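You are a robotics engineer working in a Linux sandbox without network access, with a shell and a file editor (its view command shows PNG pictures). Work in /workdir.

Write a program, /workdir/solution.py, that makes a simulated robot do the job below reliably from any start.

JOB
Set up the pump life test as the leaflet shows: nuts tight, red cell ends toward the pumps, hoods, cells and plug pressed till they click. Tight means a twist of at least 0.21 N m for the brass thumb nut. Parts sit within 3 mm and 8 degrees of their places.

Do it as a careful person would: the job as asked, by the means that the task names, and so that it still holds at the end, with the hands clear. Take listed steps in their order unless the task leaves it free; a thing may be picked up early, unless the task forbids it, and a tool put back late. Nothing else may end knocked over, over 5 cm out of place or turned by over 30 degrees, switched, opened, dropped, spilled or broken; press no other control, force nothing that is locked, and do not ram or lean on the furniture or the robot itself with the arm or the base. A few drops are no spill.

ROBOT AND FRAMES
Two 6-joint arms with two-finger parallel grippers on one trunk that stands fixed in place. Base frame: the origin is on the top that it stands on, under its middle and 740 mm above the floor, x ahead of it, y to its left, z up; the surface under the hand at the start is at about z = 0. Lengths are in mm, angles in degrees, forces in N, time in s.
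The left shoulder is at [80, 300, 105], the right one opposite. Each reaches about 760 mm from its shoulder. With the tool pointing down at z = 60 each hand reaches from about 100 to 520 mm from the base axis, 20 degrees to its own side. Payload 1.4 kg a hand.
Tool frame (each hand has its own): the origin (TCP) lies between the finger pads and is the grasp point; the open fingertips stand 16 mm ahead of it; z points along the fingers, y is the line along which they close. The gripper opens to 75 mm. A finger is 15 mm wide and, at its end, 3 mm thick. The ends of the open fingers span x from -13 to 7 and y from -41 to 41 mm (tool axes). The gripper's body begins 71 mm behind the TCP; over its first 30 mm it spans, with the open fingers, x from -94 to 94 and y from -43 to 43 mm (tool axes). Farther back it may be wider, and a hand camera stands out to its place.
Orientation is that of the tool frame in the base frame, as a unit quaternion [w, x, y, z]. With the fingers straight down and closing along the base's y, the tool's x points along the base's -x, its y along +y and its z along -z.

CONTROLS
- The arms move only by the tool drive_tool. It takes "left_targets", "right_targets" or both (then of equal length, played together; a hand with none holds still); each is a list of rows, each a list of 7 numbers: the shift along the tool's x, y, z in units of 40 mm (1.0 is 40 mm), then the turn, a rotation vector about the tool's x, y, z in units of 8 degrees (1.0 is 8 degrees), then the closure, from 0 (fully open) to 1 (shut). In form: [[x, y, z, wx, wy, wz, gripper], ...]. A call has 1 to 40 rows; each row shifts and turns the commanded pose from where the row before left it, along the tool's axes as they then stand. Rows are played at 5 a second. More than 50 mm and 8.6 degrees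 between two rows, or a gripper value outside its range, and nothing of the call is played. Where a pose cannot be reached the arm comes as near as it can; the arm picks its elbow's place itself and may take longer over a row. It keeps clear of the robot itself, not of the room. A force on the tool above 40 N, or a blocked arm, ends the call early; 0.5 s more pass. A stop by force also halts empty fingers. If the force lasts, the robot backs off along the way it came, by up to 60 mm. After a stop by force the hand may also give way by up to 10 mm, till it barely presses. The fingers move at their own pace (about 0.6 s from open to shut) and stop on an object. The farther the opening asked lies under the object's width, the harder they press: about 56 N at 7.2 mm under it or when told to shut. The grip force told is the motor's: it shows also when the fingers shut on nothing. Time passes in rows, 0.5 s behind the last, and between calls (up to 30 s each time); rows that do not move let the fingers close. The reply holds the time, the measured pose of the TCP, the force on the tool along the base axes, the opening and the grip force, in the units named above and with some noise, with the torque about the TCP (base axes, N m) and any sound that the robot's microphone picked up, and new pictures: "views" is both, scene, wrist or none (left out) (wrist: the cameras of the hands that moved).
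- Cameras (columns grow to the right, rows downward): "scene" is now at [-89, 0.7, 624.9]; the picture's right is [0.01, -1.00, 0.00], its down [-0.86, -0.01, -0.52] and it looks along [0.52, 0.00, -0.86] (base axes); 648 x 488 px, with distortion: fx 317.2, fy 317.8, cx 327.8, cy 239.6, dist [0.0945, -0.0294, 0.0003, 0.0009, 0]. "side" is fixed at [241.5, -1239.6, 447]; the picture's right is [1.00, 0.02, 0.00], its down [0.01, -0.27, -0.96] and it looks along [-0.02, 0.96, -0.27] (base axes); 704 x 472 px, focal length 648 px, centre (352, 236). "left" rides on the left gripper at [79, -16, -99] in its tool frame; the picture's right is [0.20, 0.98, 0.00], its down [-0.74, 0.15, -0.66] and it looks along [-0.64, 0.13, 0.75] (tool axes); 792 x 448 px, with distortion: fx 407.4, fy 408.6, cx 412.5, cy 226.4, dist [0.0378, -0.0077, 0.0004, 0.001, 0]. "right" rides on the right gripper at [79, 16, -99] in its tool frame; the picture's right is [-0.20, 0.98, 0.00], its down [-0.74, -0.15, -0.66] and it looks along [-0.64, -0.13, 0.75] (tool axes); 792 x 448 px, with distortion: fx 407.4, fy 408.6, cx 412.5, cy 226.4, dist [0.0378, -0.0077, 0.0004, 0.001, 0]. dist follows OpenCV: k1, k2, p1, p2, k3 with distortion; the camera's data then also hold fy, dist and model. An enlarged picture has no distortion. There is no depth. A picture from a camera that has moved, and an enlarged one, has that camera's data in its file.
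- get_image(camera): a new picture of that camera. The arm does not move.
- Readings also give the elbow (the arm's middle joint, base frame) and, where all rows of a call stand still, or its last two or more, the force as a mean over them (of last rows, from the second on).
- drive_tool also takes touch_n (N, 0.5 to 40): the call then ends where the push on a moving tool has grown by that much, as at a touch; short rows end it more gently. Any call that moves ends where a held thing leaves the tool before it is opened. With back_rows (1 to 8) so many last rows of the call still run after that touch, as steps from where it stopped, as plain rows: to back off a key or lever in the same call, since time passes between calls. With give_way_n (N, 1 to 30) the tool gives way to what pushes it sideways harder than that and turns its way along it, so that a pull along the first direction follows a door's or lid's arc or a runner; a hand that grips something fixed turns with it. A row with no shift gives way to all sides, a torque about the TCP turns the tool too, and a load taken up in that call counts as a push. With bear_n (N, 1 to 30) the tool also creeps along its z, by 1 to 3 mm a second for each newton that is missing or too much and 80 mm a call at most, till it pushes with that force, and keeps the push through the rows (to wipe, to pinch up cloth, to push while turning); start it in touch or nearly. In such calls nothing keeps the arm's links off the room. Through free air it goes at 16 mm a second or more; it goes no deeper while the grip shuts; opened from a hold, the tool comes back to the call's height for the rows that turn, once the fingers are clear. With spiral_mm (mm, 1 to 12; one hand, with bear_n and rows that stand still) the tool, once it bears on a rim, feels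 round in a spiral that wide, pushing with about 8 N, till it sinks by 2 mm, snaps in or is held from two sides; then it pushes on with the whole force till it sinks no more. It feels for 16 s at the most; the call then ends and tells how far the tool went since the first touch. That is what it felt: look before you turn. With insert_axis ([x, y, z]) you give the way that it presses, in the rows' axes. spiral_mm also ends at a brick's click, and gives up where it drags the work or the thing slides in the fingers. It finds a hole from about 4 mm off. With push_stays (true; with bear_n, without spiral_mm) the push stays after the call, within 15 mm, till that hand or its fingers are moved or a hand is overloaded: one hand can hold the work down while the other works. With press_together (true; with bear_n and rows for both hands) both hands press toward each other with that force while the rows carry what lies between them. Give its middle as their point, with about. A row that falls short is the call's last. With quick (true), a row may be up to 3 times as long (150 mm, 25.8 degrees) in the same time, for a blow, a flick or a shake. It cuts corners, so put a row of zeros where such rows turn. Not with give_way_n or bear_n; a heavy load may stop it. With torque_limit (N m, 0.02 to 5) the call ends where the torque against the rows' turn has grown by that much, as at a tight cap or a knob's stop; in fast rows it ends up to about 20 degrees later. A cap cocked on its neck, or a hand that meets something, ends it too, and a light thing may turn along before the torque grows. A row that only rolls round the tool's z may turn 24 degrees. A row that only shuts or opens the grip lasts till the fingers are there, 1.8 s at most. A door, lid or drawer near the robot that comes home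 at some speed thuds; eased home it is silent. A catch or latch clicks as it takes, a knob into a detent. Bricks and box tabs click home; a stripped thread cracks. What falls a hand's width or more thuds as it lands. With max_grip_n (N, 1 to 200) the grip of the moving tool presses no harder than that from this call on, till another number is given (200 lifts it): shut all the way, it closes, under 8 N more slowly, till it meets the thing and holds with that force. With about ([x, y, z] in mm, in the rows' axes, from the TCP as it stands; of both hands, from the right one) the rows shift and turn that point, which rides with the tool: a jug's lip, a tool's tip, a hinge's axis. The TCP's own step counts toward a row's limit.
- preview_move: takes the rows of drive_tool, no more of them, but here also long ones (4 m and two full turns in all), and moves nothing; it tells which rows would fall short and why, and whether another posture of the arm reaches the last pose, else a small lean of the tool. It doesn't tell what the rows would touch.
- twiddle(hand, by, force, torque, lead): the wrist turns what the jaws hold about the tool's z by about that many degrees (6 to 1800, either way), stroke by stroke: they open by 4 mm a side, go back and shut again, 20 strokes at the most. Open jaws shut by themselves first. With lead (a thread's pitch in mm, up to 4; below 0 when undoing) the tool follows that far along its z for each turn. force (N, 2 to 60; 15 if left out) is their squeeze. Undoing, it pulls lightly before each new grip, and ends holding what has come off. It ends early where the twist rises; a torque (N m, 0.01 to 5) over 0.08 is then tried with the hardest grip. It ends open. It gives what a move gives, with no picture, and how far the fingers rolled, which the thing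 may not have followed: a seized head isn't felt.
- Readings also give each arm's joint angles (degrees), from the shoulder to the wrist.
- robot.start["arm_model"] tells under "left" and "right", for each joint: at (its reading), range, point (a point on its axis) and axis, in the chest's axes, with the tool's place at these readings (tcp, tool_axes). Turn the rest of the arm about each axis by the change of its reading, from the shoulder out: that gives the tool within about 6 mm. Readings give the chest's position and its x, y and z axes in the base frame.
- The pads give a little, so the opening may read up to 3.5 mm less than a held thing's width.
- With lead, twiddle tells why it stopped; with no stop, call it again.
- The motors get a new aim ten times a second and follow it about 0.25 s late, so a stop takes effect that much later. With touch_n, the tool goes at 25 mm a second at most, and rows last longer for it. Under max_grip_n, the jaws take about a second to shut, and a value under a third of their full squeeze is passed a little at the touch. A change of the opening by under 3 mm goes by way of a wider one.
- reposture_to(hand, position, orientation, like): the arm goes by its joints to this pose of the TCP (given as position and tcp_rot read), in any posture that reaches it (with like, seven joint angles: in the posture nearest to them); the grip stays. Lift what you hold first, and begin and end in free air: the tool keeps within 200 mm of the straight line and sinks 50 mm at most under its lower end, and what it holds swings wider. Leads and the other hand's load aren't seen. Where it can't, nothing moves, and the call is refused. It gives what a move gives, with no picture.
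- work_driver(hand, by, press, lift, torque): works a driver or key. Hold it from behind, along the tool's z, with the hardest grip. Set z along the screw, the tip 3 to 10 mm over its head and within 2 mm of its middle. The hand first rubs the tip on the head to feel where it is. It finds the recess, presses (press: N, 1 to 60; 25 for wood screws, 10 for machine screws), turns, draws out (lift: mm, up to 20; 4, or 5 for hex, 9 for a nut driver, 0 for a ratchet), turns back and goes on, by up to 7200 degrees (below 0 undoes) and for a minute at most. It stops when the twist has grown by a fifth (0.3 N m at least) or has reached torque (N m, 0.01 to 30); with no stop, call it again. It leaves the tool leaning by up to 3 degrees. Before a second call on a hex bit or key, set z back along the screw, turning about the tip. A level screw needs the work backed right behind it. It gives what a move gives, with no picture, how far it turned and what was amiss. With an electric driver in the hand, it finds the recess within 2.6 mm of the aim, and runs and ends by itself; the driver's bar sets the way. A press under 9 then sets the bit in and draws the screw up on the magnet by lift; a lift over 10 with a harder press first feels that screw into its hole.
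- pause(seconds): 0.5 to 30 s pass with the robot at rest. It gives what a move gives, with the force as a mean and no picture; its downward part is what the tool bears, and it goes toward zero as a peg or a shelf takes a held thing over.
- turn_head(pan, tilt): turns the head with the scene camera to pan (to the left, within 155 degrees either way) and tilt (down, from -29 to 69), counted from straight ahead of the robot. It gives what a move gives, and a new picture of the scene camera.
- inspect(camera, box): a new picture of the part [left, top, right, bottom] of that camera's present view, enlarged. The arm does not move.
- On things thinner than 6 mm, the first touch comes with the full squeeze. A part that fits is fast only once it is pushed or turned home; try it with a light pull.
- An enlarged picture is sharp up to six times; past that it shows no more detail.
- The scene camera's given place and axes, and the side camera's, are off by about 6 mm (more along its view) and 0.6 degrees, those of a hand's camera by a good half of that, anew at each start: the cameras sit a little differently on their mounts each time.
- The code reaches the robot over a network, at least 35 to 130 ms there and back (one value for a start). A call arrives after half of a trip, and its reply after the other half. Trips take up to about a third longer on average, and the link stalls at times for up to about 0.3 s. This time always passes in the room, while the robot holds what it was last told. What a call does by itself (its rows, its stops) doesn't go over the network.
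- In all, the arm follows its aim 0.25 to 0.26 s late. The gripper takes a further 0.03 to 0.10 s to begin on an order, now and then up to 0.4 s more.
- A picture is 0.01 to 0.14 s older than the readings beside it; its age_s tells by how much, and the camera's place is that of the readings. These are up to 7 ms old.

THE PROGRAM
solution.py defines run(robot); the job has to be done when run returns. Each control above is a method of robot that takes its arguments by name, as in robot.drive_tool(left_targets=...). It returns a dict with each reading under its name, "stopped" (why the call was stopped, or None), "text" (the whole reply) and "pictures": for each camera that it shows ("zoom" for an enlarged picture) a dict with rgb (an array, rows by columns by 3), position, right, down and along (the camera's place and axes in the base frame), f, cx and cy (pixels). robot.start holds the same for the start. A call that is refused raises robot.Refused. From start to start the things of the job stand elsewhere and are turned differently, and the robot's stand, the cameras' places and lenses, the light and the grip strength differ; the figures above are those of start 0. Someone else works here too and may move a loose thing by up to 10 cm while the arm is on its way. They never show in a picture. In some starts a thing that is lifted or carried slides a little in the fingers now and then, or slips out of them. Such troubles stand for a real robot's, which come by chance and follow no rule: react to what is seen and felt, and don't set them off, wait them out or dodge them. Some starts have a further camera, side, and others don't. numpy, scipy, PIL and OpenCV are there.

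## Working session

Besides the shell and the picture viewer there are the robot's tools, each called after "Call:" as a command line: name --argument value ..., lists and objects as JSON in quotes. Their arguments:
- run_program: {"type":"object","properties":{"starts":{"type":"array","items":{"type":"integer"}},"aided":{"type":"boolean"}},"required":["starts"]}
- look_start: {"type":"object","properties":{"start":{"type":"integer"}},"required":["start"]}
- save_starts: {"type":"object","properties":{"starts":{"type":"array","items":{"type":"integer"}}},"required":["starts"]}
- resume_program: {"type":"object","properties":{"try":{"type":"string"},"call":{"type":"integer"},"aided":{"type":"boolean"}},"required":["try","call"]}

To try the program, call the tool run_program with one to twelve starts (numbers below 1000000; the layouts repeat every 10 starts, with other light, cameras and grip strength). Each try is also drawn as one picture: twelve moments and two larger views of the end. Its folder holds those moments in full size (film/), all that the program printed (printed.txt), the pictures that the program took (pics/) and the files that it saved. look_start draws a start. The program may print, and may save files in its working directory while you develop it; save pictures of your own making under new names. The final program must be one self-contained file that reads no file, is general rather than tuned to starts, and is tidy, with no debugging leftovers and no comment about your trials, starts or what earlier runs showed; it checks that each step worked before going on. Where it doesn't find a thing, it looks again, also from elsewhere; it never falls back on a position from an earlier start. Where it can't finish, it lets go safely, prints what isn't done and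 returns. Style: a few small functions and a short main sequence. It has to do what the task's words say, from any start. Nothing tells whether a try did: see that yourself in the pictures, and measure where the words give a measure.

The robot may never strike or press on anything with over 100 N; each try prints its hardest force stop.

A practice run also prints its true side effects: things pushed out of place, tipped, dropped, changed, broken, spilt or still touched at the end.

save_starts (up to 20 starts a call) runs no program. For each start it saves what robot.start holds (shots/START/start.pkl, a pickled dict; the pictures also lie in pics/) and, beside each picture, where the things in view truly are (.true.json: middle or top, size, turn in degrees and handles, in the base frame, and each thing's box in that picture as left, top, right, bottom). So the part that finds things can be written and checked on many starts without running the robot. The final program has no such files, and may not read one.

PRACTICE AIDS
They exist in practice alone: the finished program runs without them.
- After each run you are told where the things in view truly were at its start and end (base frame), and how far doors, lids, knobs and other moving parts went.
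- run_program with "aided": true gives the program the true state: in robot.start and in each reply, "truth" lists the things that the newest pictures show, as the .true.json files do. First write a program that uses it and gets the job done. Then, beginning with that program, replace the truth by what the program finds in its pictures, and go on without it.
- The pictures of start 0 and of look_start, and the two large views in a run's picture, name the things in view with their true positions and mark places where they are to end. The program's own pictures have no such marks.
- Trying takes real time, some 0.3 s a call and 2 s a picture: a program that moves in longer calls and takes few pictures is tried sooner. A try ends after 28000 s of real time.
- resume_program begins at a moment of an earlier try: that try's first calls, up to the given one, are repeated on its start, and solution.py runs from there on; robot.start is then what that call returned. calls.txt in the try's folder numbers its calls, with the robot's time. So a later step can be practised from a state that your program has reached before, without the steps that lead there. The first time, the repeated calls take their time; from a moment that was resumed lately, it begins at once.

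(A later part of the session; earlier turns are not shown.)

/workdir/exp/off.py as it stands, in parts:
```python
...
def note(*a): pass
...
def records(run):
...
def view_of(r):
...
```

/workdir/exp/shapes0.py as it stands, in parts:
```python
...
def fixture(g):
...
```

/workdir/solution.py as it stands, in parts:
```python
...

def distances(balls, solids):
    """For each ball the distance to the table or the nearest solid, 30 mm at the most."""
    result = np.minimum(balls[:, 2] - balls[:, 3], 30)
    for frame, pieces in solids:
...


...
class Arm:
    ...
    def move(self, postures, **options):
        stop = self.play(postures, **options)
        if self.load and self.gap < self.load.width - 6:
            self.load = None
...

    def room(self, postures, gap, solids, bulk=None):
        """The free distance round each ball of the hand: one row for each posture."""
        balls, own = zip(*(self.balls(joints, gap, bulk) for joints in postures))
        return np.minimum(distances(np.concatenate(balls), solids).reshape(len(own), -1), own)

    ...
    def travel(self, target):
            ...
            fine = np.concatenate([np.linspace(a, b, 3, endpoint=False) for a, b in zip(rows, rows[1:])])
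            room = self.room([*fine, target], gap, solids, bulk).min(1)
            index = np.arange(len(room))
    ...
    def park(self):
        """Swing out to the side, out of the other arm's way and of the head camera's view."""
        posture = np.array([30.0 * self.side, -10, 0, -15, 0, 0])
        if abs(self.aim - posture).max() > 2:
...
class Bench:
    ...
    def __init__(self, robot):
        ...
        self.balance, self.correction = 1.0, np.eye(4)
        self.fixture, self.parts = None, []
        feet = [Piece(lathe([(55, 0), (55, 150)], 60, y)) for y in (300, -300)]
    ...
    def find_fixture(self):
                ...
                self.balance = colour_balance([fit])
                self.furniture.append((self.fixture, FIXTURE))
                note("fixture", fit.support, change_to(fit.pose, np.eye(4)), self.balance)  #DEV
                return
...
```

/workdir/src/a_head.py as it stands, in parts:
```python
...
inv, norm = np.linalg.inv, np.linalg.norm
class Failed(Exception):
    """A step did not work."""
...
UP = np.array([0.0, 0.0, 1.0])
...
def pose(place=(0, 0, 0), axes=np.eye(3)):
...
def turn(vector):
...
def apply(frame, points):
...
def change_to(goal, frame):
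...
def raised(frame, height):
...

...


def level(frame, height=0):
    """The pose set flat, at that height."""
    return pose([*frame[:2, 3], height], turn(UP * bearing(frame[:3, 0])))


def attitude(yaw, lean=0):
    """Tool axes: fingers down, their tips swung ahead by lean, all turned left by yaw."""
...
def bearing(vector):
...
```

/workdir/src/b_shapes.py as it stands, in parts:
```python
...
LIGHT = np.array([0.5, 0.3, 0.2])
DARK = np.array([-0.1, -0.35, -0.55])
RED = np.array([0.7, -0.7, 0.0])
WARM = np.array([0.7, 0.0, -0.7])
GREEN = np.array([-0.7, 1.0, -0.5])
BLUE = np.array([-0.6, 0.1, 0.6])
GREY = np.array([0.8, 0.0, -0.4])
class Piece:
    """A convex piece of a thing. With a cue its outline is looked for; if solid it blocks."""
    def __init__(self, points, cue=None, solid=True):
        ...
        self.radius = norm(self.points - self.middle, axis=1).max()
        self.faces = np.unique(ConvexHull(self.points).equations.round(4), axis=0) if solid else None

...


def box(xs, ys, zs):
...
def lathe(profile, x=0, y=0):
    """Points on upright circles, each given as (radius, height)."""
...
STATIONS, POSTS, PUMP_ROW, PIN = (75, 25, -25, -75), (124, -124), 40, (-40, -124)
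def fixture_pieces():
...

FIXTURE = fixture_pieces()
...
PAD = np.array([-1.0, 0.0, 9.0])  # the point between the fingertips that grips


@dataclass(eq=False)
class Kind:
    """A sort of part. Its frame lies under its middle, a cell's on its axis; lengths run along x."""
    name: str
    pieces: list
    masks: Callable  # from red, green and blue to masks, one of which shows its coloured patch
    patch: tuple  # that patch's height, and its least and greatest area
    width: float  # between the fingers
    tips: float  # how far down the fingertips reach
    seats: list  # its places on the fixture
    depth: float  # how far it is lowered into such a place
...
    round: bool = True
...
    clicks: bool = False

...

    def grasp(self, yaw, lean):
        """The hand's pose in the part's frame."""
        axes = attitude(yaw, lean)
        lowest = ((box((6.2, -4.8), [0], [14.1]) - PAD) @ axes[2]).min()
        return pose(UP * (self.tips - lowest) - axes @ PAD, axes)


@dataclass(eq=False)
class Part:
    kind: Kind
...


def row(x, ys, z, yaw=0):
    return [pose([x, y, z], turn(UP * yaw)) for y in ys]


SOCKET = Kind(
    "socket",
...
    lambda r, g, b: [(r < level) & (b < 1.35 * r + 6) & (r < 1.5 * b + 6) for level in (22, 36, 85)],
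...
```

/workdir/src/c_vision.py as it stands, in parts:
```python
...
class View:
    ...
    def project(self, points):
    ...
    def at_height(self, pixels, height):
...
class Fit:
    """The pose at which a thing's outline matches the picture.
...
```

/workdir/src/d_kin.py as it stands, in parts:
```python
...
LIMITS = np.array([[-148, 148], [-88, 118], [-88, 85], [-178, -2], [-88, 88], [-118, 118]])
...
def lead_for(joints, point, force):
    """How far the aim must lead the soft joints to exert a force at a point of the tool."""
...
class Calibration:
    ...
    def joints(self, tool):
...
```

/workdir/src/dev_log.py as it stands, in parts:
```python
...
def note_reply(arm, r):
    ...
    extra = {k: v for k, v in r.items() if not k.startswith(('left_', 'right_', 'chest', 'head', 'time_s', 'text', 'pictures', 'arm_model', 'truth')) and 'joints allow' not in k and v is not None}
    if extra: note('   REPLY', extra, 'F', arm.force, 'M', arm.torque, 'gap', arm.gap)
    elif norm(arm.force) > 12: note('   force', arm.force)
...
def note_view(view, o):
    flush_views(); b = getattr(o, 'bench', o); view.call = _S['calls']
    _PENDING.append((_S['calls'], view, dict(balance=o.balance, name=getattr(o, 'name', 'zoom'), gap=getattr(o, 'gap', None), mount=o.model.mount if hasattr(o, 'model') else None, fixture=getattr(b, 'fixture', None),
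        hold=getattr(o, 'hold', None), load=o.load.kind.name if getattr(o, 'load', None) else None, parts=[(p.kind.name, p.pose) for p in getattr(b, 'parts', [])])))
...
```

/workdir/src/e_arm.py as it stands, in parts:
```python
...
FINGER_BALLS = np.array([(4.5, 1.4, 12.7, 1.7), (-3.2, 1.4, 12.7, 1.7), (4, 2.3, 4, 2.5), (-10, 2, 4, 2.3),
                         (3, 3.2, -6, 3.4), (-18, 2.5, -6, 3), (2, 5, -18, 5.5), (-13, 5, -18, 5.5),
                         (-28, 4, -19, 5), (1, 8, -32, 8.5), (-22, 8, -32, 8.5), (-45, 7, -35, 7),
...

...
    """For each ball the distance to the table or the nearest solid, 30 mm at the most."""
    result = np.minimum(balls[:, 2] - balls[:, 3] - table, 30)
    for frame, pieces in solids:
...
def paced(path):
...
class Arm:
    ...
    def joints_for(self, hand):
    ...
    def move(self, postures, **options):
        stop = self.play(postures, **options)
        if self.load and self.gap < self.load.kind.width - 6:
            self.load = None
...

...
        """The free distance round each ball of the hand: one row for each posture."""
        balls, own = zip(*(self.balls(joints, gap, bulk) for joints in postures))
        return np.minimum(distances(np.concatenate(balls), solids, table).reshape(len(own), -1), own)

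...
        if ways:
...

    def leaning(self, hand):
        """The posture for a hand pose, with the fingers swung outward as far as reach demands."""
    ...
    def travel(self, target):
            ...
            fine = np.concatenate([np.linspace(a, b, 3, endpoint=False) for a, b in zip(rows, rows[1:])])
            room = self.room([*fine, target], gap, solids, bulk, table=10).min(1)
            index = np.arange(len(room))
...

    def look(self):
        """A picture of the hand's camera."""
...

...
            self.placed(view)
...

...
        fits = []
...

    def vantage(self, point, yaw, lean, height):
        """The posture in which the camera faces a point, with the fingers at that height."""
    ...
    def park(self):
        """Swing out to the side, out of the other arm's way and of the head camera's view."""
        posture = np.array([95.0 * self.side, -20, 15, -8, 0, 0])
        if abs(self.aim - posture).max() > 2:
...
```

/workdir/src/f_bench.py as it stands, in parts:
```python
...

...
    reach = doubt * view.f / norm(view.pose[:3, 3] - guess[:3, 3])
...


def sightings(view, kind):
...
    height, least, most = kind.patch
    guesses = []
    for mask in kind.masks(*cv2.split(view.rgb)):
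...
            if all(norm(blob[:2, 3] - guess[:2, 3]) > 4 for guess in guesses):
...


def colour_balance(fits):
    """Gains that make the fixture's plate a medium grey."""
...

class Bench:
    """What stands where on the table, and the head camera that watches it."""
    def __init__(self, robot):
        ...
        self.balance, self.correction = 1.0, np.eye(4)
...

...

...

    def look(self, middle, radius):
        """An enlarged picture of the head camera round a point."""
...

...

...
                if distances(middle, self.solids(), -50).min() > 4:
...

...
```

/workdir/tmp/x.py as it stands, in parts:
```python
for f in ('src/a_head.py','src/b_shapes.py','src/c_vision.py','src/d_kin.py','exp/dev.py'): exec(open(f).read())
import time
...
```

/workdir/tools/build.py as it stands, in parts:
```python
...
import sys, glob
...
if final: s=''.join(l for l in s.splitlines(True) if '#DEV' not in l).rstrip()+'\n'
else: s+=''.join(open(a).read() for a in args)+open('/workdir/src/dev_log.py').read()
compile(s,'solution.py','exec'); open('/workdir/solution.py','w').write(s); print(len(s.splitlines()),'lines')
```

```bash
cd /workdir && python3 - <<'E'
s=open('src/b_shapes.py').read()
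a=s.index('@dataclass(eq=False)\nclass Kind')
s=s[:a]+'''@dataclass(eq=False)
class Kind:
    """A sort of part. Its frame lies under its middle, a cell's on its axis; lengths run along x."""
    name: str
    pieces: list
    masks: Callable  # from red, green and blue to masks, one of which shows its coloured patch
    patch: tuple  # that patch's height, and its least and greatest area
    width: float  # between the fingers
    tips: float  # how far down the fingertips reach
    seats: list  # its places on the fixture
    depth: float  # how far it is lowered into such a place
    rests: tuple = (0, 12)  # the heights at which it may wait, the usual one first
    round: bool = True
    leans: tuple = (22, 32, 12, 0, -15, -30)  # of the fingers that grip it, the best first
    clicks: bool = False

    def __post_init__(self):
        self.bulk = np.concatenate([piece.hull() for piece in self.pieces if piece.faces is not None])
        self.height = self.bulk[:, 2].max()

    def grasp(self, yaw, lean):
        """The hand's pose in the part's frame."""
        axes = attitude(yaw, lean)
        lowest = ((box((6.2, -4.8), [0], [14.1]) - PAD) @ axes[2]).min()
        return pose(UP * (self.tips - lowest) - axes @ PAD, axes)


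@dataclass(eq=False)
class Part:
    kind: Kind
    pose: np.ndarray


def row(x, ys, z, yaw=0):
    return [pose([x, y, z], turn(UP * yaw)) for y in ys]


SOCKET = Kind(
    "socket",
    [Piece(lathe([(16.4, 0), (17, 9), (17, 25.7)]), DARK), Piece(lathe([(12.7, 25.9)]), -LIGHT, solid=False)],
    lambda r, g, b: [(r < level) & (b < 1.35 * r + 6) & (r < 1.5 * b + 6) for level in (22, 36, 85)],
    patch=(15, 300, 2200), width=34, tips=10, seats=row(PUMP_ROW, STATIONS[::-1], 12), depth=6)
PUMP = Kind(
    "pump",
    [Piece(lathe([(12, 0), (12, 22.3)])), Piece(lathe([(12.3, 22.3), (12.3, 32.8)]), GREEN),
     Piece(lathe([(12.3, 32.8), (12.5, 51.9)]), LIGHT), Piece(lathe([(12.5, 51.9), (12.5, 53.9)]), DARK),
     Piece(lathe([(12.5, 53.9), (12.5, 61)]), LIGHT), Piece(lathe([(8, 61), (8, 94)]))],
    lambda r, g, b: [(g > 1.6 * r) & (g > 1.35 * b)],
    patch=(27, 60, 600), width=24.5, tips=39, seats=row(PUMP_ROW, STATIONS[::-1], 18), depth=20, rests=(8, 0))
BAR = Kind(
    "bar",
    [Piece(box((-137.8, 137.8), (-20.8, 20.8), (0, 6.7)), WARM),
     *[Piece(lathe([(19.1, 6.7), (19.1, 11.8)], x), -WARM) for x in STATIONS],
     *[Piece(lathe([(4.5, 6.9)], x), -WARM, solid=False) for x in POSTS]],
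    lambda r, g, b: [cv2.morphologyEx(np.uint8((r > 1.5 * g) & (g > 1.6 * b)), cv2.MORPH_CLOSE, np.ones((9, 9)))],
    patch=(7, 5000, 16000), width=42, tips=-5, seats=row(PUMP_ROW, [0], 80, 90), depth=33, rests=(14, 0),
    round=False, leans=(22, 30, 38, 46))
NUT = Kind(
    "nut",
    [Piece(lathe([(8.8, 0), (8.8, 5.1)])), Piece(lathe([(14, 5.1), (14, 15)]), WARM),
     Piece(lathe([(4.2, 15.2)]), -LIGHT, solid=False)],
    lambda r, g, b: [(g > 1.8 * b) & (r > g) & (r < 1.6 * g)],
    patch=(15, 250, 1300), width=28, tips=4, seats=row(PUMP_ROW, POSTS, 87), depth=18,
    leans=(0, 12, 24, -15, -30))
HOOD = Kind(
    "hood",
    [Piece(lathe([(14.55, 0), (14.55, 42.8)]), LIGHT), Piece(lathe([(14.6, 42.8), (14.6, 47.8), (12.4, 50)]), GREY)],
    lambda r, g, b: [np.minimum(r, b) > level for level in range(100, 240, 15)],
    patch=(45, 300, 2200), width=29, tips=28, seats=row(PUMP_ROW, STATIONS, 87), depth=26, clicks=True)
CELL = Kind(
    "cell",
    [Piece(np.roll(lathe([(7, -24.8), (7, 14.8)]), 1, 1), BLUE), Piece(np.roll(lathe([(7, 14.8), (7, 24)]), 1, 1), RED)],
    lambda r, g, b: [b - r > level for level in (60, 80, 100)],
    patch=(0, 200, 900), width=14.3, tips=-3.5, seats=row(-36, STATIONS, 21.8), depth=15, rests=(13.2, 7.2, 19.2),
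    round=False, leans=(26, 32, 20, 10, 0), clicks=True)
PLUG = Kind(
    "plug",
    [Piece(lathe([(11, 0), (11, 21.8), (8.8, 24)]), RED)],
    lambda r, g, b: [(r > 2.3 * g) & (r > 2 * b) & (r > 50) & (g - b < 0.13 * r)],
    patch=(14, 200, 1000), width=22, tips=7, seats=row(PIN[0], PIN[1:], 14.6), depth=11, clicks=True)
KINDS = (SOCKET, PUMP, BAR, NUT, HOOD, CELL, PLUG)  # in the leaflet's order


'''
s=s.replace('''if solid else None

''','''if solid else None

    def hull(self):
        """Points spread over its sides, from its first end face to its last."""
        first, last = np.split(self.points, 2) if len(self.points) == 8 else (self.points[:36:4], self.points[-36::4])
        return np.linspace(first, last, 2 + int(norm(first[0] - last[0]) / 12)).reshape(-1, 3)

''',1)
open('src/b_shapes.py','w').write(s)

s=open('src/f_bench.py').read()
a=s.index('def fit_resting'); b=s.index('def colour_balance')
s=s[:a]+'''def fit_part(view, kind, guess, doubt, blockers=(), depth=0.05):
    """Fit an upright part that is within doubt mm of a guess, and within depth mm of its height."""
    reach = doubt * view.f / norm(view.pose[:3, 3] - guess[:3, 3])
    return Fit(view, guess, kind.pieces, [doubt, doubt, depth, 0.05, 0.05, 0.05 if kind.round else 5], reach, blockers)


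def sightings(view, kind):
    """Fits of the parts of a kind that rest in view."""
    height, least, most = kind.patch
    guesses = []
    for mask in kind.masks(*cv2.split(view.rgb)):
        for blob in blobs(view, mask, kind.rests[0] + height, least, most):
            if all(norm(blob[:2, 3] - guess[:2, 3]) > 4 for guess in guesses):
                guesses += [spun(level(blob, kind.rests[0]), yaw) for yaw in ((0, 180) if kind is CELL else [0])]
    fits = [fit_part(view, kind, guess, 14) for guess in guesses]
    return [fit for fit in fits if fit.support > 0.67]


'''+s[b:]
a=s.index('def level'); b=s.index('class Bench')
s=s[:a]+s[b:]
a=s.index('        self.fixture, self.parts = None'); b=s.index('    def look(self, middle')
s=s[:a]+'''        self.fixture = None
        self.assembly = list(FIXTURE)  # with the parts that are seated on it
        self.parts = []  # the loose ones
        self.open_seats = {kind: list(kind.seats) for kind in KINDS}

    def solids(self, without=None):
        return [(pose(), ROBOT), (self.fixture, [LEAFLET, *self.assembly]),
                *[(part.pose, part.kind.pieces) for part in self.parts if part is not without]]

    def fill_seat(self, kind):
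        seat = self.open_seats[kind].pop(0)
        self.assembly += [Piece(apply(seat, piece.points), piece.cue, piece.faces is not None) for piece in kind.pieces]

'''+s[b:]
s=s.replace("                self.furniture.append((self.fixture, FIXTURE))\n","")
s=s.rstrip()+'''

    def survey(self):
        """Find the loose parts anew."""
        self.parts = []
        self.enter([self.look(middle, 260) for middle in ([290, 200, 0], [290, -200, 0], [400, 0, 0])])

    def enter(self, views):
        """Add the loose parts in these pictures that are not yet known."""
        for kind in KINDS:
            fits = [fit for view in views if self.open_seats[kind] for fit in sightings(view, kind)]
            for fit in sorted(fits, key=lambda fit: -fit.count * fit.support):
                middle = np.r_[fit.pose[:2, 3], 0, 0] + [[0, 0, 6, 0], [0, 0, fit.pose[2, 3] + 3, 0]]
                if distances(middle + [0, 0, 0, 0], self.solids(), -50).min() > 4:
                    self.parts.append(Part(kind, level(fit.pose, kind.rests[0])))
        note("parts", [(p.kind.name, *p.pose[:2, 3].round().astype(int).tolist()) for p in self.parts])  #DEV

    def refind(self, view, part, doubt):
        """Correct a part's pose by a close picture of it."""
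        kind, others = part.kind, self.solids(part)[1:]
        rough = fit_part(view, kind, part.pose, doubt, others, depth=doubt / 3)
        height = min(kind.rests, key=lambda rest: abs(rest - rough.pose[2, 3]))
        guess = level(pose(view.at_height(view.project(rough.pose[:3, 3]), height), rough.pose[:3, :3]), height)
        fit = fit_part(view, kind, guess, 3, others)
        note("refind", kind.name, fit.support, fit.count, "moved", change_to(fit.pose, part.pose), "z", rough.pose[2, 3])  #DEV
        if fit.support < 0.55 or fit.count < 15:
            raise Failed(f"the {kind.name} is no longer where it was")
        part.pose = level(fit.pose, height)


'''
s=s.replace("distances(middle + [0, 0, 0, 0], self","distances(middle, self")
open('src/f_bench.py','w').write(s)

s=open('src/b_shapes.py').read()
s=s.replace('''FIXTURE = fixture_pieces()
''','''FIXTURE = fixture_pieces()
LEAFLET = Piece(np.r_[box((212, 400), (-150, 300), [0]), box([400], (-150, 300), [265])])  # behind the fixture
ROBOT = [Piece(np.r_[lathe([(55, 0)]), lathe([(30, 400)], -80)]),  # the head's mast and the arms' feet
         *[Piece(lathe([(40, 0), (40, 75)], 60, y)) for y in (300, -300)],
         *[Piece(box((24, 96), (y - 100, y + 100), (0, 8))) for y in (300, -300)]]
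''')
open('src/b_shapes.py','w').write(s)

s=open('src/a_head.py').read()
s=s.replace('''def attitude(''','''def spun(frame, yaw):
    return frame @ pose(axes=turn(UP * yaw))


def level(frame, height=0):
    """The pose set flat, at that height."""
    return pose([*frame[:2, 3], height], turn(UP * bearing(frame[:3, 0])))


def attitude(''')
open('src/a_head.py','w').write(s)

s=open('src/e_arm.py').read()
s=s.replace('def distances(balls, solids):','def distances(balls, solids, table=0):').replace('np.minimum(balls[:, 2] - balls[:, 3], 30)','np.minimum(balls[:, 2] - balls[:, 3] - table, 30)')
s=s.replace('self.load.width','self.load.kind.width')
s=s.replace('''def room(self, postures, gap, solids, bulk=None):''','''def room(self, postures, gap, solids, bulk=None, table=0):''').replace('distances(np.concatenate(balls), solids)','distances(np.concatenate(balls), solids, table)')
s=s.replace('gap, solids, bulk).min(1)','gap, solids, bulk, table=10).min(1)')
s=s.replace('np.array([30.0 * self.side, -10, 0, -15, 0, 0])','np.array([95.0 * self.side, -20, 15, -8, 0, 0])')
s=s.replace('''    def leaning(self, hand):''','''    def strain(self, hands, rise, gap, solids):
        """How awkward it is to come down by rise mm to each of these poses: infinite if impossible."""
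        heights = np.linspace(0, rise, 2 + int(rise / 16))
        costs, ways = np.full(len(hands), np.inf), {}
        for index, hand in enumerate(hands):
            way = [self.model.joints(raised(hand, height)) for height in heights]
            spare = min(map(leeway, way))
            if spare > 1.5:
                ways[index] = way
                costs[index] = 3 * np.exp(-spare / 5) + (way[0][4] / 40) ** 2 + (way[0][5] / 100) ** 2
        if ways:
            room = self.room(sum(ways.values(), []), gap, solids).reshape(len(ways), len(heights), -1).min(1)
            room[:, 2 * len(FINGER_BALLS):] -= 2
            costs[list(ways)] += np.where(room.min(1) > 0.3, np.exp(-room / 3).sum(1), np.inf)
        return costs

    def leaning(self, hand):''')
s=s.replace('''    def vantage(''','''    def check_drift(self, view):
        """Correct the hand's pose by what the picture shows of the fixture."""
        load = [(self.hand @ self.hold, self.load.kind.pieces)] if self.load else []
        fit = Fit(view, self.bench.fixture, self.bench.assembly, [1.5, 1.5, 1, 0.2, 0.2, 0.3], 8, load)
        before = self.hand  #DEV
        if fit.support > 0.45 and fit.count > 80:
            self.drift = self.bench.fixture @ inv(fit.pose) @ self.drift
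            self.placed(view)
        note("drift", fit.support, fit.count, change_to(self.hand, before))  #DEV

    def check_hold(self, view):
        """See how the load sits in the fingers: as it did, or slid along their faces."""
        kind, hand = self.load.kind, self.hand
        fits = []
        for deviations, reach in (([0.7, 0.5, 0.3, 0.2, 0.5, 0.3], 5), ([4, 0.5, 4, 0.3, 6, 0.5], 30)):
            axes = np.kron(np.eye(2), hand[:3, :3]) * deviations
            fits.append(Fit(view, hand @ self.hold, kind.pieces, axes @ axes.T, reach))
        steady, slid = fits
        fit = slid if slid.support > steady.support + 0.1 else steady
        note("hold", kind.name, *[(round(float(f.support), 2), int(f.count), change_to(inv(hand) @ f.pose, self.hold)) for f in fits])  #DEV
        if fit.support > 0.4:
            self.hold = inv(hand) @ fit.pose

    def vantage(''')
open('src/e_arm.py','w').write(s)
E
cat > src/g_plan.py <<'E'
# ---------------------------------------------------------------- planning

HOVER = 8  # the gap left under the fingers or the load before they go down


@dataclass
class Move:
    """An arm takes a part with a grasp and brings it to a goal."""
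    cost: float
    arm: Arm = None
    part: Part = None
    grasp: np.ndarray = None
    goal: np.ndarray = None


def cheapest(moves):
    return min(moves, key=lambda move: move.cost, default=Move(np.inf))


def headroom(kind):
    """How far above its grasp the open hand is clear of a part."""
    return kind.height - kind.tips + HOVER


def best_move(arm, part, start, goal, leans, depth):
    """The easiest way for an arm to bring a part from start to goal in one grasp."""
    kind, solids = part.kind, arm.bench.solids(part)
    yaws = np.arange(-180, 180, 15 if kind.round else 180)
    best = Move(np.inf)
    for rank, lean in enumerate(leans):
        if best.cost < 1 + rank / 2:
            break
        grasps = [kind.grasp(yaw, lean) for yaw in yaws]
        taking = arm.strain([start @ grasp for grasp in grasps], headroom(kind), kind.width + 8, solids)
        if np.isinf(taking.min()):
            continue
        leaving = arm.strain([goal @ grasp for grasp in grasps], depth + HOVER, kind.width + 5, solids)
        first, second = [np.argmin(taking + leaving)] * 2 if kind is CELL else (taking.argmin(), leaving.argmin())
        best = cheapest([best, Move(taking[first] + leaving[second] + rank / 2, arm, part, grasps[first],
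                                    spun(goal, yaws[second] - yaws[first]))])
    return best


def free_spots(bench, part):
    """Poses on the table, the roomiest first, where a part can be put down to be gripped anew."""
    grid = box(range(120, 330, 15), range(-300, 301, 15), [8])
    room = distances(np.c_[grid, np.full(len(grid), 35)], bench.solids(part), -100)
    spots = []
    for index in np.argsort(norm(grid - [220, 0, 0], axis=1) / 30 - room):
        if room[index] > 0 and all(norm(grid[index] - spot) > 90 for spot in spots):
            spots.append(grid[index])
    return [pose([x, y, min(part.kind.rests)], turn(UP * yaw))
            for x, y, _ in spots[:6] for yaw in range(0, 360, 360 if part.kind.round else 30)]


def next_move(arms, bench, kind):
    """The easiest move to the kind's next seat, else to a spot from which it can get there.

    Tells the move, and whether it ends at the seat.
    """
    def to_seat(part, start):
        leans = kind.leans[:1] if kind is NUT else kind.leans
        return cheapest(best_move(arm, part, start, seat, leans, kind.depth) for arm in arms)

    def by_way_of(part, spot):
        onward = to_seat(part, spot).cost
        move = cheapest(best_move(arm, part, part.pose, spot, kind.leans, 10) for arm in arms if onward < np.inf)
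        move.cost += onward
        return move

    seat = bench.fixture @ bench.open_seats[kind][0]
    parts = [part for part in bench.parts if part.kind is kind]
    if not parts:
        raise Failed(f"no loose {kind.name} was found")
    move = cheapest(to_seat(part, part.pose) for part in parts)
    if move.arm:
        return move, True
    move = cheapest(by_way_of(part, spot) for part in parts for spot in free_spots(bench, part))
    if move.arm:
        return move, False
    raise Failed(f"no {kind.name} can be gripped")


E
cat > exp/plan0.py <<'E'
exec(open('/workdir/exp/off.py').read())
import time
class Rb: start=pickle.load(open('shots/0/start.pkl','rb'))
for s in sys.argv[1:]:
    rs=records(f'runs/008_start{s}')[2:5]; b=Bench(Rb); b.fixture=rs[0]['fixture']; b.enter([view_of(r) for r in rs])
    if s=='101': b.parts.append(Part(SOCKET,pose([137,330,0])))
    if s=='104' and sum(p.kind is NUT for p in b.parts)<2: b.parts.append(Part(NUT,pose([132,-300,0])))
    arms=[Arm(Rb,b,n) for n in ('left','right')]; print('==',s,len(b.parts)); line=''
    for k in KINDS:
        line+='\n '+k.name
        while b.open_seats[k]:
            t=time.time()
            try: m,fin=next_move(arms,b,k)
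            except Failed as e: line+=' FAIL '+str(e); b.fill_seat(k); continue
            y=lambda T:int(round(bearing((T@m.grasp)[:3,1])-90+180)%360-180)
            line+=' [%s%s %s L%d y%d>%d c%.1f%s]'%(m.arm.name[0],'' if fin else ' via%s'%m.goal[:2,3].astype(int),m.part.pose[:2,3].astype(int),round(np.degrees(np.arcsin(-m.grasp[2,0]))),y(m.part.pose),y(m.goal),m.cost,' %.0fs'%(time.time()-t) if time.time()-t>2 else '')
            if fin: b.parts.remove(m.part); b.fill_seat(k)
            else: m.part.pose=m.goal
    print(line[1:])
E
python3 exp/plan0.py 100 101 104 105
```

```text
== 100 20
 socket [l [311 297] L22 y1>-91 c0.5] [l [304 185] L22 y-36>-61 c0.3] [r [160 137] L22 y71>59 c0.3] [r [176 268] L32 y81>74 c0.9]
 pump [l [401 273] L22 y-5>-46 c0.1] [l [400 213] L22 y-21>-76 c0.2] [l [461 272] L22 y-6>-31 c0.3] [l [461 212] L22 y-7>-76 c0.3]
 bar [r [478  -5] L22 y90>89 c1.2]
 nut [r via[150  90] [ 298 -354] L12 y-14>75 c5.8 3s] [l [150  90] L0 y-60>-91 c3.5] [r [ 147 -243] L0 y-2>89 c3.8]
 hood [l [ 180 -174] L22 y-74>-46 c0.3] [l [ 126 -137] L22 y-87>-46 c0.4] [r [ 295 -197] L22 y33>44 c0.4] [r [ 238 -296] L22 y-24>44 c0.5]
 cell [r [ 455 -338] L26 y-1>-1 c2.0] [r [ 457 -200] L26 y0>-1 c2.0] [r via[165   0] [ 455 -292] L26 y-1>90 c3.7 11s] [l [165   0] L26 y-90>-1 c2.7] [r via[165   0] [ 455 -246] L26 y-1>90 c3.7 8s] [l [165   0] L26 y-90>-1 c2.7]
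 plug [r [ 357 -237] L22 y17>59 c0.8]
== 101 20
 socket [l [269 277] L22 y4>-90 c0.7] [r [132 221] L22 y89>60 c0.4] [l [196 254] L22 y14>-45 c0.6] [l [137 330] L-30 y75>15 c6.1]
 pump [l [342 333] L22 y3>-60 c0.1] [l [342 273] L22 y2>-75 c0.2] [l [402 333] L22 y3>-30 c0.3] [l [402 273] L22 y-11>-30 c0.4]
 bar [r [422  52] L22 y90>90 c0.9]
 nut [r via[120   0] [ 320 -292] L12 y3>75 c5.2 3s] [l [120   0] L0 y-75>-15 c2.9] [r [ 311 -151] L0 y-8>90 c3.4]
 hood [l [ 156 -171] L22 y-80>-30 c0.3] [l [ 150 -115] L22 y-71>-45 c0.4] [r [ 219 -230] L22 y-8>60 c0.5] [l [ 152 -245] L32 y-87>-60 c0.9]
 cell [r [ 401 -278] L26 y0>0 c2.3] [r [ 402 -140] L26 y0>0 c2.3] [r via[120   0] [ 404 -247] L26 y0>90 c3.6 11s] [l [120   0] L26 y-90>0 c2.7] [r via[120   0] [ 401 -186] L26 y0>90 c3.8 5s] [l [120   0] L26 y-90>0 c2.8]
 plug [r [ 263 -224] L22 y13>60 c0.8]
== 104 20
 socket [l [213 264] L22 y12>-90 c0.8] [r [129 197] L22 y71>60 c0.4] [l [216 326] L22 y34>-45 c0.6] [l [287 297] L12 y-98>-75 c2.7]
 pump [l [356 322] L22 y4>-60 c0.1] [l [355 262] L22 y-13>-75 c0.2] [l [416 321] L22 y-4>-30 c0.3] [l [415 261] L22 y-13>-30 c0.4]
 bar [r [434  41] L22 y90>90 c0.9]
 nut [r via[135 135] [ 277 -288] L12 y-4>75 c5.2 2s] [l [135 135] L0 y-60>-15 c2.9] [r via[ 225 -285] [ 132 -300] L-30 y-60>-15 c8.6] [r [ 225 -285] L0 y-15>90 c3.3]
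 hood [l [118 -44] L22 y-79>-30 c0.3] [l [ 103 -125] L22 y-80>-45 c0.3] [l [ 194 -150] L22 y-80>-45 c0.4] [l [ 155 -224] L32 y-80>-60 c0.9]
 cell [r [ 412 -289] L26 y-1>0 c2.2] [r [ 414 -151] L26 y0>0 c2.2] [r via[120 -15] [ 412 -243] L26 y-1>90 c3.6 10s] [l [120 -15] L26 y-90>0 c2.7] [r via[120 -15] [ 412 -197] L26 y-1>90 c3.7 5s] [l [120 -15] L26 y-90>0 c2.7]
 plug [l [ 247 -199] L22 y-62>-60 c0.7]
== 105 20
 socket [l [287 290] L22 y5>-90 c0.6] [r [172 142] L22 y71>60 c0.3] [l [215 308] L22 y31>-45 c0.5] [r [148 254] L32 y79>75 c0.9]
 pump [l [383 322] L22 y-2>-45 c0.1] [l [384 262] L22 y-3>-75 c0.2] [l [444 322] L22 y-1>-30 c0.3] [l [444 262] L22 y-4>-15 c0.3]
 bar [l [465  42] L22 y-90>-90 c1.3]
 nut [l [ 102 -157] L0 y-162>0 c3.9] [r [ 370 -314] L0 y3>-45 c3.7]
 hood [l [104 -64] L22 y-81>-30 c0.3] [l [ 198 -160] L22 y-75>-45 c0.4] [r [ 357 -169] L22 y22>45 c0.3] [l [ 123 -227] L22 y-76>-45 c0.4]
 cell [r [ 447 -289] L26 y0>0 c2.1] [r [ 446 -150] L26 y0>0 c2.1] [r via[150   0] [ 446 -242] L26 y0>90 c4.0 11s] [l [150   0] L26 y-90>0 c2.6] [r via[150   0] [ 447 -215] L26 y0>90 c3.7 5s] [l [150   0] L26 y-90>0 c2.7]
 plug [r [ 284 -199] L22 y31>60 c0.8]
```

```bash
cd /workdir && python3 - <<'E'
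s=open('src/e_arm.py').read()
s=s.replace('''                costs[index] = 3 * np.exp(-spare / 5) + (way[0][4] / 40) ** 2 + (way[0][5] / 100) ** 2
''','''                stretch = norm(hand[:2, 3] - self.model.foot[:2, 3]) / 450
                costs[index] = 3 * np.exp(-spare / 5) + stretch ** 4 + norm(way[0][4:] / [40, 100]) ** 2
''')
s=s.replace("room = self.room(sum(ways.values(), []), gap, solids).reshape(len(ways), len(heights), -1).min(1)","room = self.room(sum(ways.values(), []), gap, solids, table=-4)\n            room = room.reshape(len(ways), len(heights), -1).min(1)")
s=s.replace('''    def look(self):''','''    def descend(self, goal):
        """Go straight down to a pose, and on by what the joints' friction holds back."""
        self.glide(goal, 8)
        lag = 0
        for _ in range(3):
            above = self.hand[2, 3] - goal[2, 3]
            if above < 0.7 or lag > 6:
                break
            lag += min(above, 5)
            self.glide(raised(goal, -lag))
        note("descend", change_to(self.hand, goal), lag)  #DEV

    def push(self, hand, point, forces):
        """Bear down at a point of the tool, which stays at that pose, with these forces, one a row."""
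        joints = self.joints_for(hand)
        postures = [np.clip(joints + lead_for(joints, point, -UP * force), *LIMITS.T) for force in forces]
        self.move(paced([self.aim, postures[0]]) + postures[1:])
        note("push", forces[-1], change_to(self.hand, hand), self.force, "clicks", self.clicks)  #DEV

    def look(self):''')
open('src/e_arm.py','w').write(s)
s=open('src/dev_log.py').read()
s=s.replace("    if extra: note(","    if 'click' in r['text'] or 'thud' in r['text']: note('   TEXT', [l for l in r['text'].splitlines() if 'click' in l or 'thud' in l])\n    if extra: note(")
s=s.replace("fixture=getattr(b, 'fixture', None),","fixture=getattr(b, 'fixture', None), seats={k.name: len(v) for k, v in b.open_seats.items()},")
open('src/dev_log.py','w').write(s)
E
cat > src/h_job.py <<'E'
# ---------------------------------------------------------------- handling

def best_opening(arm, part, hand):
    """The opening that keeps the fingers farthest from a part and from its neighbours."""
    gaps = part.kind.width + np.arange(7, 28, 3)
    return min(gaps, key=lambda gap: arm.strain([hand], 0, gap, arm.bench.solids())[0])


def pick(move):
    """Look where the part is now, grip it and lift it."""
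    arm, part, kind, bench = move.arm, move.part, move.part.kind, move.arm.bench
    arm.opening = 75
    over = raised(part.pose @ move.grasp, headroom(kind))
    arm.travel(arm.model.joints(over))
    for doubt in (12, 4, 4):
        arm.settle(over)
        bench.refind(arm.look(), part, doubt)
        over = raised(part.pose @ move.grasp, headroom(kind))
        if norm(over[:2, 3] - arm.hand[:2, 3]) < 1.5:
            break
    arm.set_fingers(best_opening(arm, part, part.pose @ move.grasp))
    arm.descend(part.pose @ move.grasp)
    hold = inv(arm.hand) @ part.pose
    hold[1, 3] = 0
    arm.set_fingers(0, 40)
    note("gripped", kind.name, arm.gap, arm.squeeze, change_to(arm.hand @ hold, part.pose))  #DEV
    if abs(arm.gap - kind.width) > 4.5:
        raise Failed(f"the fingers missed the {kind.name}")
    bench.parts.remove(part)
    arm.load, arm.hold = part, hold
    arm.glide(raised(arm.hand, 18))


def line_up(arm, goal):
    """Bring the load to a pose, as the hand's camera sees both."""
    arm.travel(arm.model.joints(goal @ inv(arm.hold)))
    for _ in range(4):
        arm.settle(goal @ inv(arm.hold))
        view = arm.look()
        arm.check_drift(view)
        arm.check_hold(view)
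        miss = change_to(goal, arm.hand @ arm.hold)
        note("line up", miss)  #DEV
        if norm(miss[:2]) < 1 and norm(miss[3:]) < 1:
            return


def let_go(arm):
    """Open the fingers without pulling at the load, and rise clear of it."""
    kind, hand = arm.load.kind, arm.hand
    arm.load = None
    arm.move(paced([arm.aim, arm.joints]))
    arm.set_fingers(kind.width + 8)
    arm.glide(raised(hand, headroom(kind)), 8)


def lower(arm, goal):
    """Set the load down on its goal with a light push. Tells how high it stays above it."""
    hand = goal @ inv(arm.hold)
    arm.glide(hand, 4)
    arm.push(hand, arm.hold[:3, 3], [1, 2, 3, 4, 4])
    return arm.hand[2, 3] - hand[2, 3]


def press(arm, goal):
    """Press the load home till it clicks."""
    hand, heard = goal @ inv(arm.hold), arm.clicks
    for force in (8, 12, 16, 20, 24, 28):
        arm.push(hand, arm.hold[:3, 3], [force - 2, force, force])
        if arm.clicks > heard:
            break
    arm.push(hand, arm.hold[:3, 3], [4, 4])


def screw(arm, goal):
    """Run the nut down its stud and tighten it."""
    for _ in range(8):
        reply = arm.robot.twiddle(hand=arm.name, by=1080, force=20, torque=0.35, lead=1.25)
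        arm.read(reply)
        arm.aim = arm.joints
        note("twiddle", reply["text"][:600], change_to(arm.hand @ arm.hold, goal))  #DEV
        arm.look()  #DEV
        if reply["stopped"]:
            break


def seat(move):
    arm, kind = move.arm, move.part.kind
    line_up(arm, raised(move.goal, kind.depth + HOVER))
    above = lower(arm, raised(move.goal, kind.depth - 1) if kind is NUT else move.goal)
    note("LOWERED", kind.name, above)  #DEV
    arm.look()  #DEV
    if kind.clicks:
        press(arm, move.goal)
    if kind is NUT:
        screw(arm, move.goal)
    let_go(arm)
    arm.set_fingers(75)  #DEV
    view = arm.look()
    arm.check_drift(view)
    fit = fit_part(view, kind, move.goal, 1, arm.bench.solids()[1:], depth=5)
    note("SEATED", kind.name, fit.support, change_to(fit.pose, move.goal))  #DEV
    arm.bench.fill_seat(kind)


def put_down(move):
    arm = move.arm
    line_up(arm, raised(move.goal, 10 + HOVER))
    lower(arm, move.goal)
    let_go(arm)
    move.part.pose = move.goal
    arm.bench.parts.append(move.part)


def do_move(arms, bench, kind):
    move, direct = next_move(arms, bench, kind)
    note("MOVE", kind.name, move.arm.name, direct, move.cost, move.part.pose[:3, 3], move.goal[:3, 3])  #DEV
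    for arm in arms:
        if arm is not move.arm:
            arm.park()
    pick(move)
    (seat if direct else put_down)(move)


def run(robot):
    bench = Bench(robot)
    bench.find_fixture()
    arms = [Arm(robot, bench, name) for name in ("left", "right")]
    for arm in arms:
        arm.move(paced([arm.aim] + [arm.leaning(raised(arm.hand, height)) for height in (15, 30, 50, 70)]))
        arm.park()
    bench.survey()
    for arm in arms:
        arm.calibrate()
        arm.park()
    for kind in KINDS:
        failures = 0
        while bench.open_seats[kind]:
            try:
                do_move(arms, bench, kind)
            except Failed as trouble:
                note("FAILED", trouble, traceback.format_exc()[-700:])  #DEV
                failures += 1
                if failures > 2 or any(arm.load for arm in arms):
                    return
                for arm in arms:
                    arm.park()
                bench.survey()
E
python3 tools/build.py
```

```text
1215 lines
```

Call:
run_program --starts '[100,102]'

```text
start 100: the program ran to its end; ended at 232 s after 148 calls; force stops 0; side effects: none; picture: runs/009_start100/film.png
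truly, at the start (base frame, mm): clamp bar middle [470.0, -3.0, 20.0], turned -89.0 degrees; contact socket middle [166.0, 268.0, 13.0], turned -88.0 degrees; green-banded pump middle [390.0, 275.0, 55.0], turned -90.0 degrees; contact socket middle [151.0, 137.0, 13.0], turned -119.0 degrees; green-banded pump middle [450.0, 275.0, 55.0], turned -20.0 degrees; contact socket middle [300.0, 299.0, 13.0], turned -96.0 degrees; green-banded pump middle [390.0, 215.0, 55.0], turned 50.0 degrees; contact socket middle [294.0, 186.0, 13.0], turned -80.0 degrees; green-banded pump middle [450.0, 215.0, 55.0], turned 120.0 degrees; blue battery cell middle [450.0, -198.0, 13.0], turned -90.0 degrees; mist hood middle [119.0, -139.0, 25.0], turned -59.0 degrees; blue battery cell middle [450.0, -244.0, 13.0], turned 90.0 degrees; mist hood middle [174.0, -175.0, 25.0], turned -73.0 degrees; blue battery cell middle [450.0, -290.0, 13.0], turned 90.0 degrees; mist hood middle [288.0, -196.0, 25.0], turned -112.0 degrees; blue battery cell middle [450.0, -336.0, 13.0], turned -90.0 degrees
truly, at the end (base frame, mm): clamp bar middle [470.0, -3.0, 20.0], turned -89.0 degrees; contact socket middle [166.0, 268.0, 13.0], turned -88.0 degrees; green-banded pump middle [390.0, 275.0, 55.0], turned -90.0 degrees; contact socket middle [350.0, 20.0, 25.0], turned -101.0 degrees; green-banded pump middle [450.0, 275.0, 55.0], turned -20.0 degrees; contact socket middle [350.0, -80.0, 25.0], turned 176.0 degrees; green-banded pump middle [390.0, 215.0, 55.0], turned 50.0 degrees; contact socket middle [350.0, -31.0, 25.0], turned -114.0 degrees; green-banded pump middle [450.0, 215.0, 55.0], turned 120.0 degrees; blue battery cell middle [450.0, -198.0, 13.0], turned -90.0 degrees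; mist hood middle [119.0, -139.0, 25.0], turned -59.0 degrees; blue battery cell middle [450.0, -244.0, 13.0], turned 90.0 degrees; mist hood middle [174.0, -175.0, 25.0], turned -73.0 degrees; blue battery cell middle [450.0, -290.0, 13.0], turned 90.0 degrees; mist hood middle [288.0, -196.0, 25.0], turned -112.0 degrees; blue battery cell middle [450.0, -336.0, 13.0], turned -90.0 degrees

start 102: the program crashed; ended at 452 s after 283 calls; force stops 0; side effects: none; picture: runs/009_start102/film.png
truly, at the start (base frame, mm): clamp bar middle [470.0, -5.0, 20.0], turned -90.0 degrees; contact socket middle [150.0, 241.0, 13.0], turned -88.0 degrees; green-banded pump middle [390.0, 275.0, 55.0], turned -90.0 degrees; contact socket middle [156.0, 110.0, 13.0], turned -78.0 degrees; green-banded pump middle [450.0, 275.0, 55.0], turned -20.0 degrees; contact socket middle [277.0, 271.0, 13.0], turned -68.0 degrees; green-banded pump middle [390.0, 215.0, 55.0], turned 50.0 degrees; contact socket middle [291.0, 204.0, 13.0], turned -85.0 degrees; green-banded pump middle [450.0, 215.0, 55.0], turned 120.0 degrees; blue battery cell middle [450.0, -198.0, 13.0], turned -90.0 degrees; mist hood middle [181.0, -186.0, 25.0], turned -56.0 degrees; blue battery cell middle [450.0, -244.0, 13.0], turned 90.0 degrees; mist hood middle [238.0, -269.0, 25.0], turned -76.0 degrees; blue battery cell middle [457.0, -275.0, 13.0], turned 90.0 degrees; mist hood middle [351.0, -194.0, 25.0], turned -92.0 degrees; blue battery cell middle [439.0, -336.0, 13.0], turned -91.0 degrees
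truly, at the end (base frame, mm): clamp bar middle [490.0, 14.0, 20.0], turned -100.0 degrees; contact socket middle [349.0, 70.0, 25.0], turned 179.0 degrees; green-banded pump middle [304.0, -55.0, 31.0], turned 130.0 degrees; contact socket middle [350.0, -81.0, 25.0], turned -109.0 degrees; green-banded pump middle [349.0, 21.0, 65.0], turned -42.0 degrees; contact socket middle [349.0, 20.0, 25.0], turned -117.0 degrees; green-banded pump middle [350.0, -30.0, 65.0], turned -16.0 degrees; contact socket middle [350.0, -30.0, 25.0], turned -122.0 degrees; green-banded pump middle [349.0, 70.0, 65.0], turned 95.0 degrees; blue battery cell middle [450.0, -198.0, 13.0], turned -90.0 degrees; mist hood middle [181.0, -186.0, 25.0], turned -56.0 degrees; blue battery cell middle [450.0, -244.0, 13.0], turned 90.0 degrees; mist hood middle [238.0, -269.0, 25.0], turned -76.0 degrees; blue battery cell middle [457.0, -275.0, 13.0], turned 90.0 degrees; mist hood middle [351.0, -194.0, 25.0], turned -92.0 degrees; blue battery cell middle [439.0, -336.0, 13.0], turned -91.0 degrees
Traceback (most recent call last):
  File "solution.py", line 1176, in run
    do_move(arms, bench, kind)
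    ~~~~~~~^^^^^^^^^^^^^^^^^^^
  File "solution.py", line 1157, in do_move
    pick(move)
    ~~~~^^^^^^
  File "solution.py", line 1064, in pick
    raise Failed(f"the fingers missed the {kind.name}")
<run_path>.Failed: the fingers missed the bar

During handling of the above exception, another exception occurred:

Traceback (most recent call last):
  File "solution.py", line 1214, in run
    try: _run(_Counting(robot))
         ~~~~^^^^^^^^^^^^^^^^^^
  File "solution.py", line 1183, in run
    arm.park()
    ~~~~~~~~^^
  File "solution.py", line 822, in park
    self.travel(posture)
    ~~~~~~~~~~~^^^^^^^^^
  File "solution.py", line 694, in travel
    self.move(best)
    ~~~~~~~~~^^^^^^
  File "solution.py", line 617, in move
    raise Failed(f"the {self.name} arm was stopped: {stop}")
<run_path>.Failed: the left arm was stopped: stopped in row 7 (left hand): the held thing left the tool; the commanded pose is now the measured one
```

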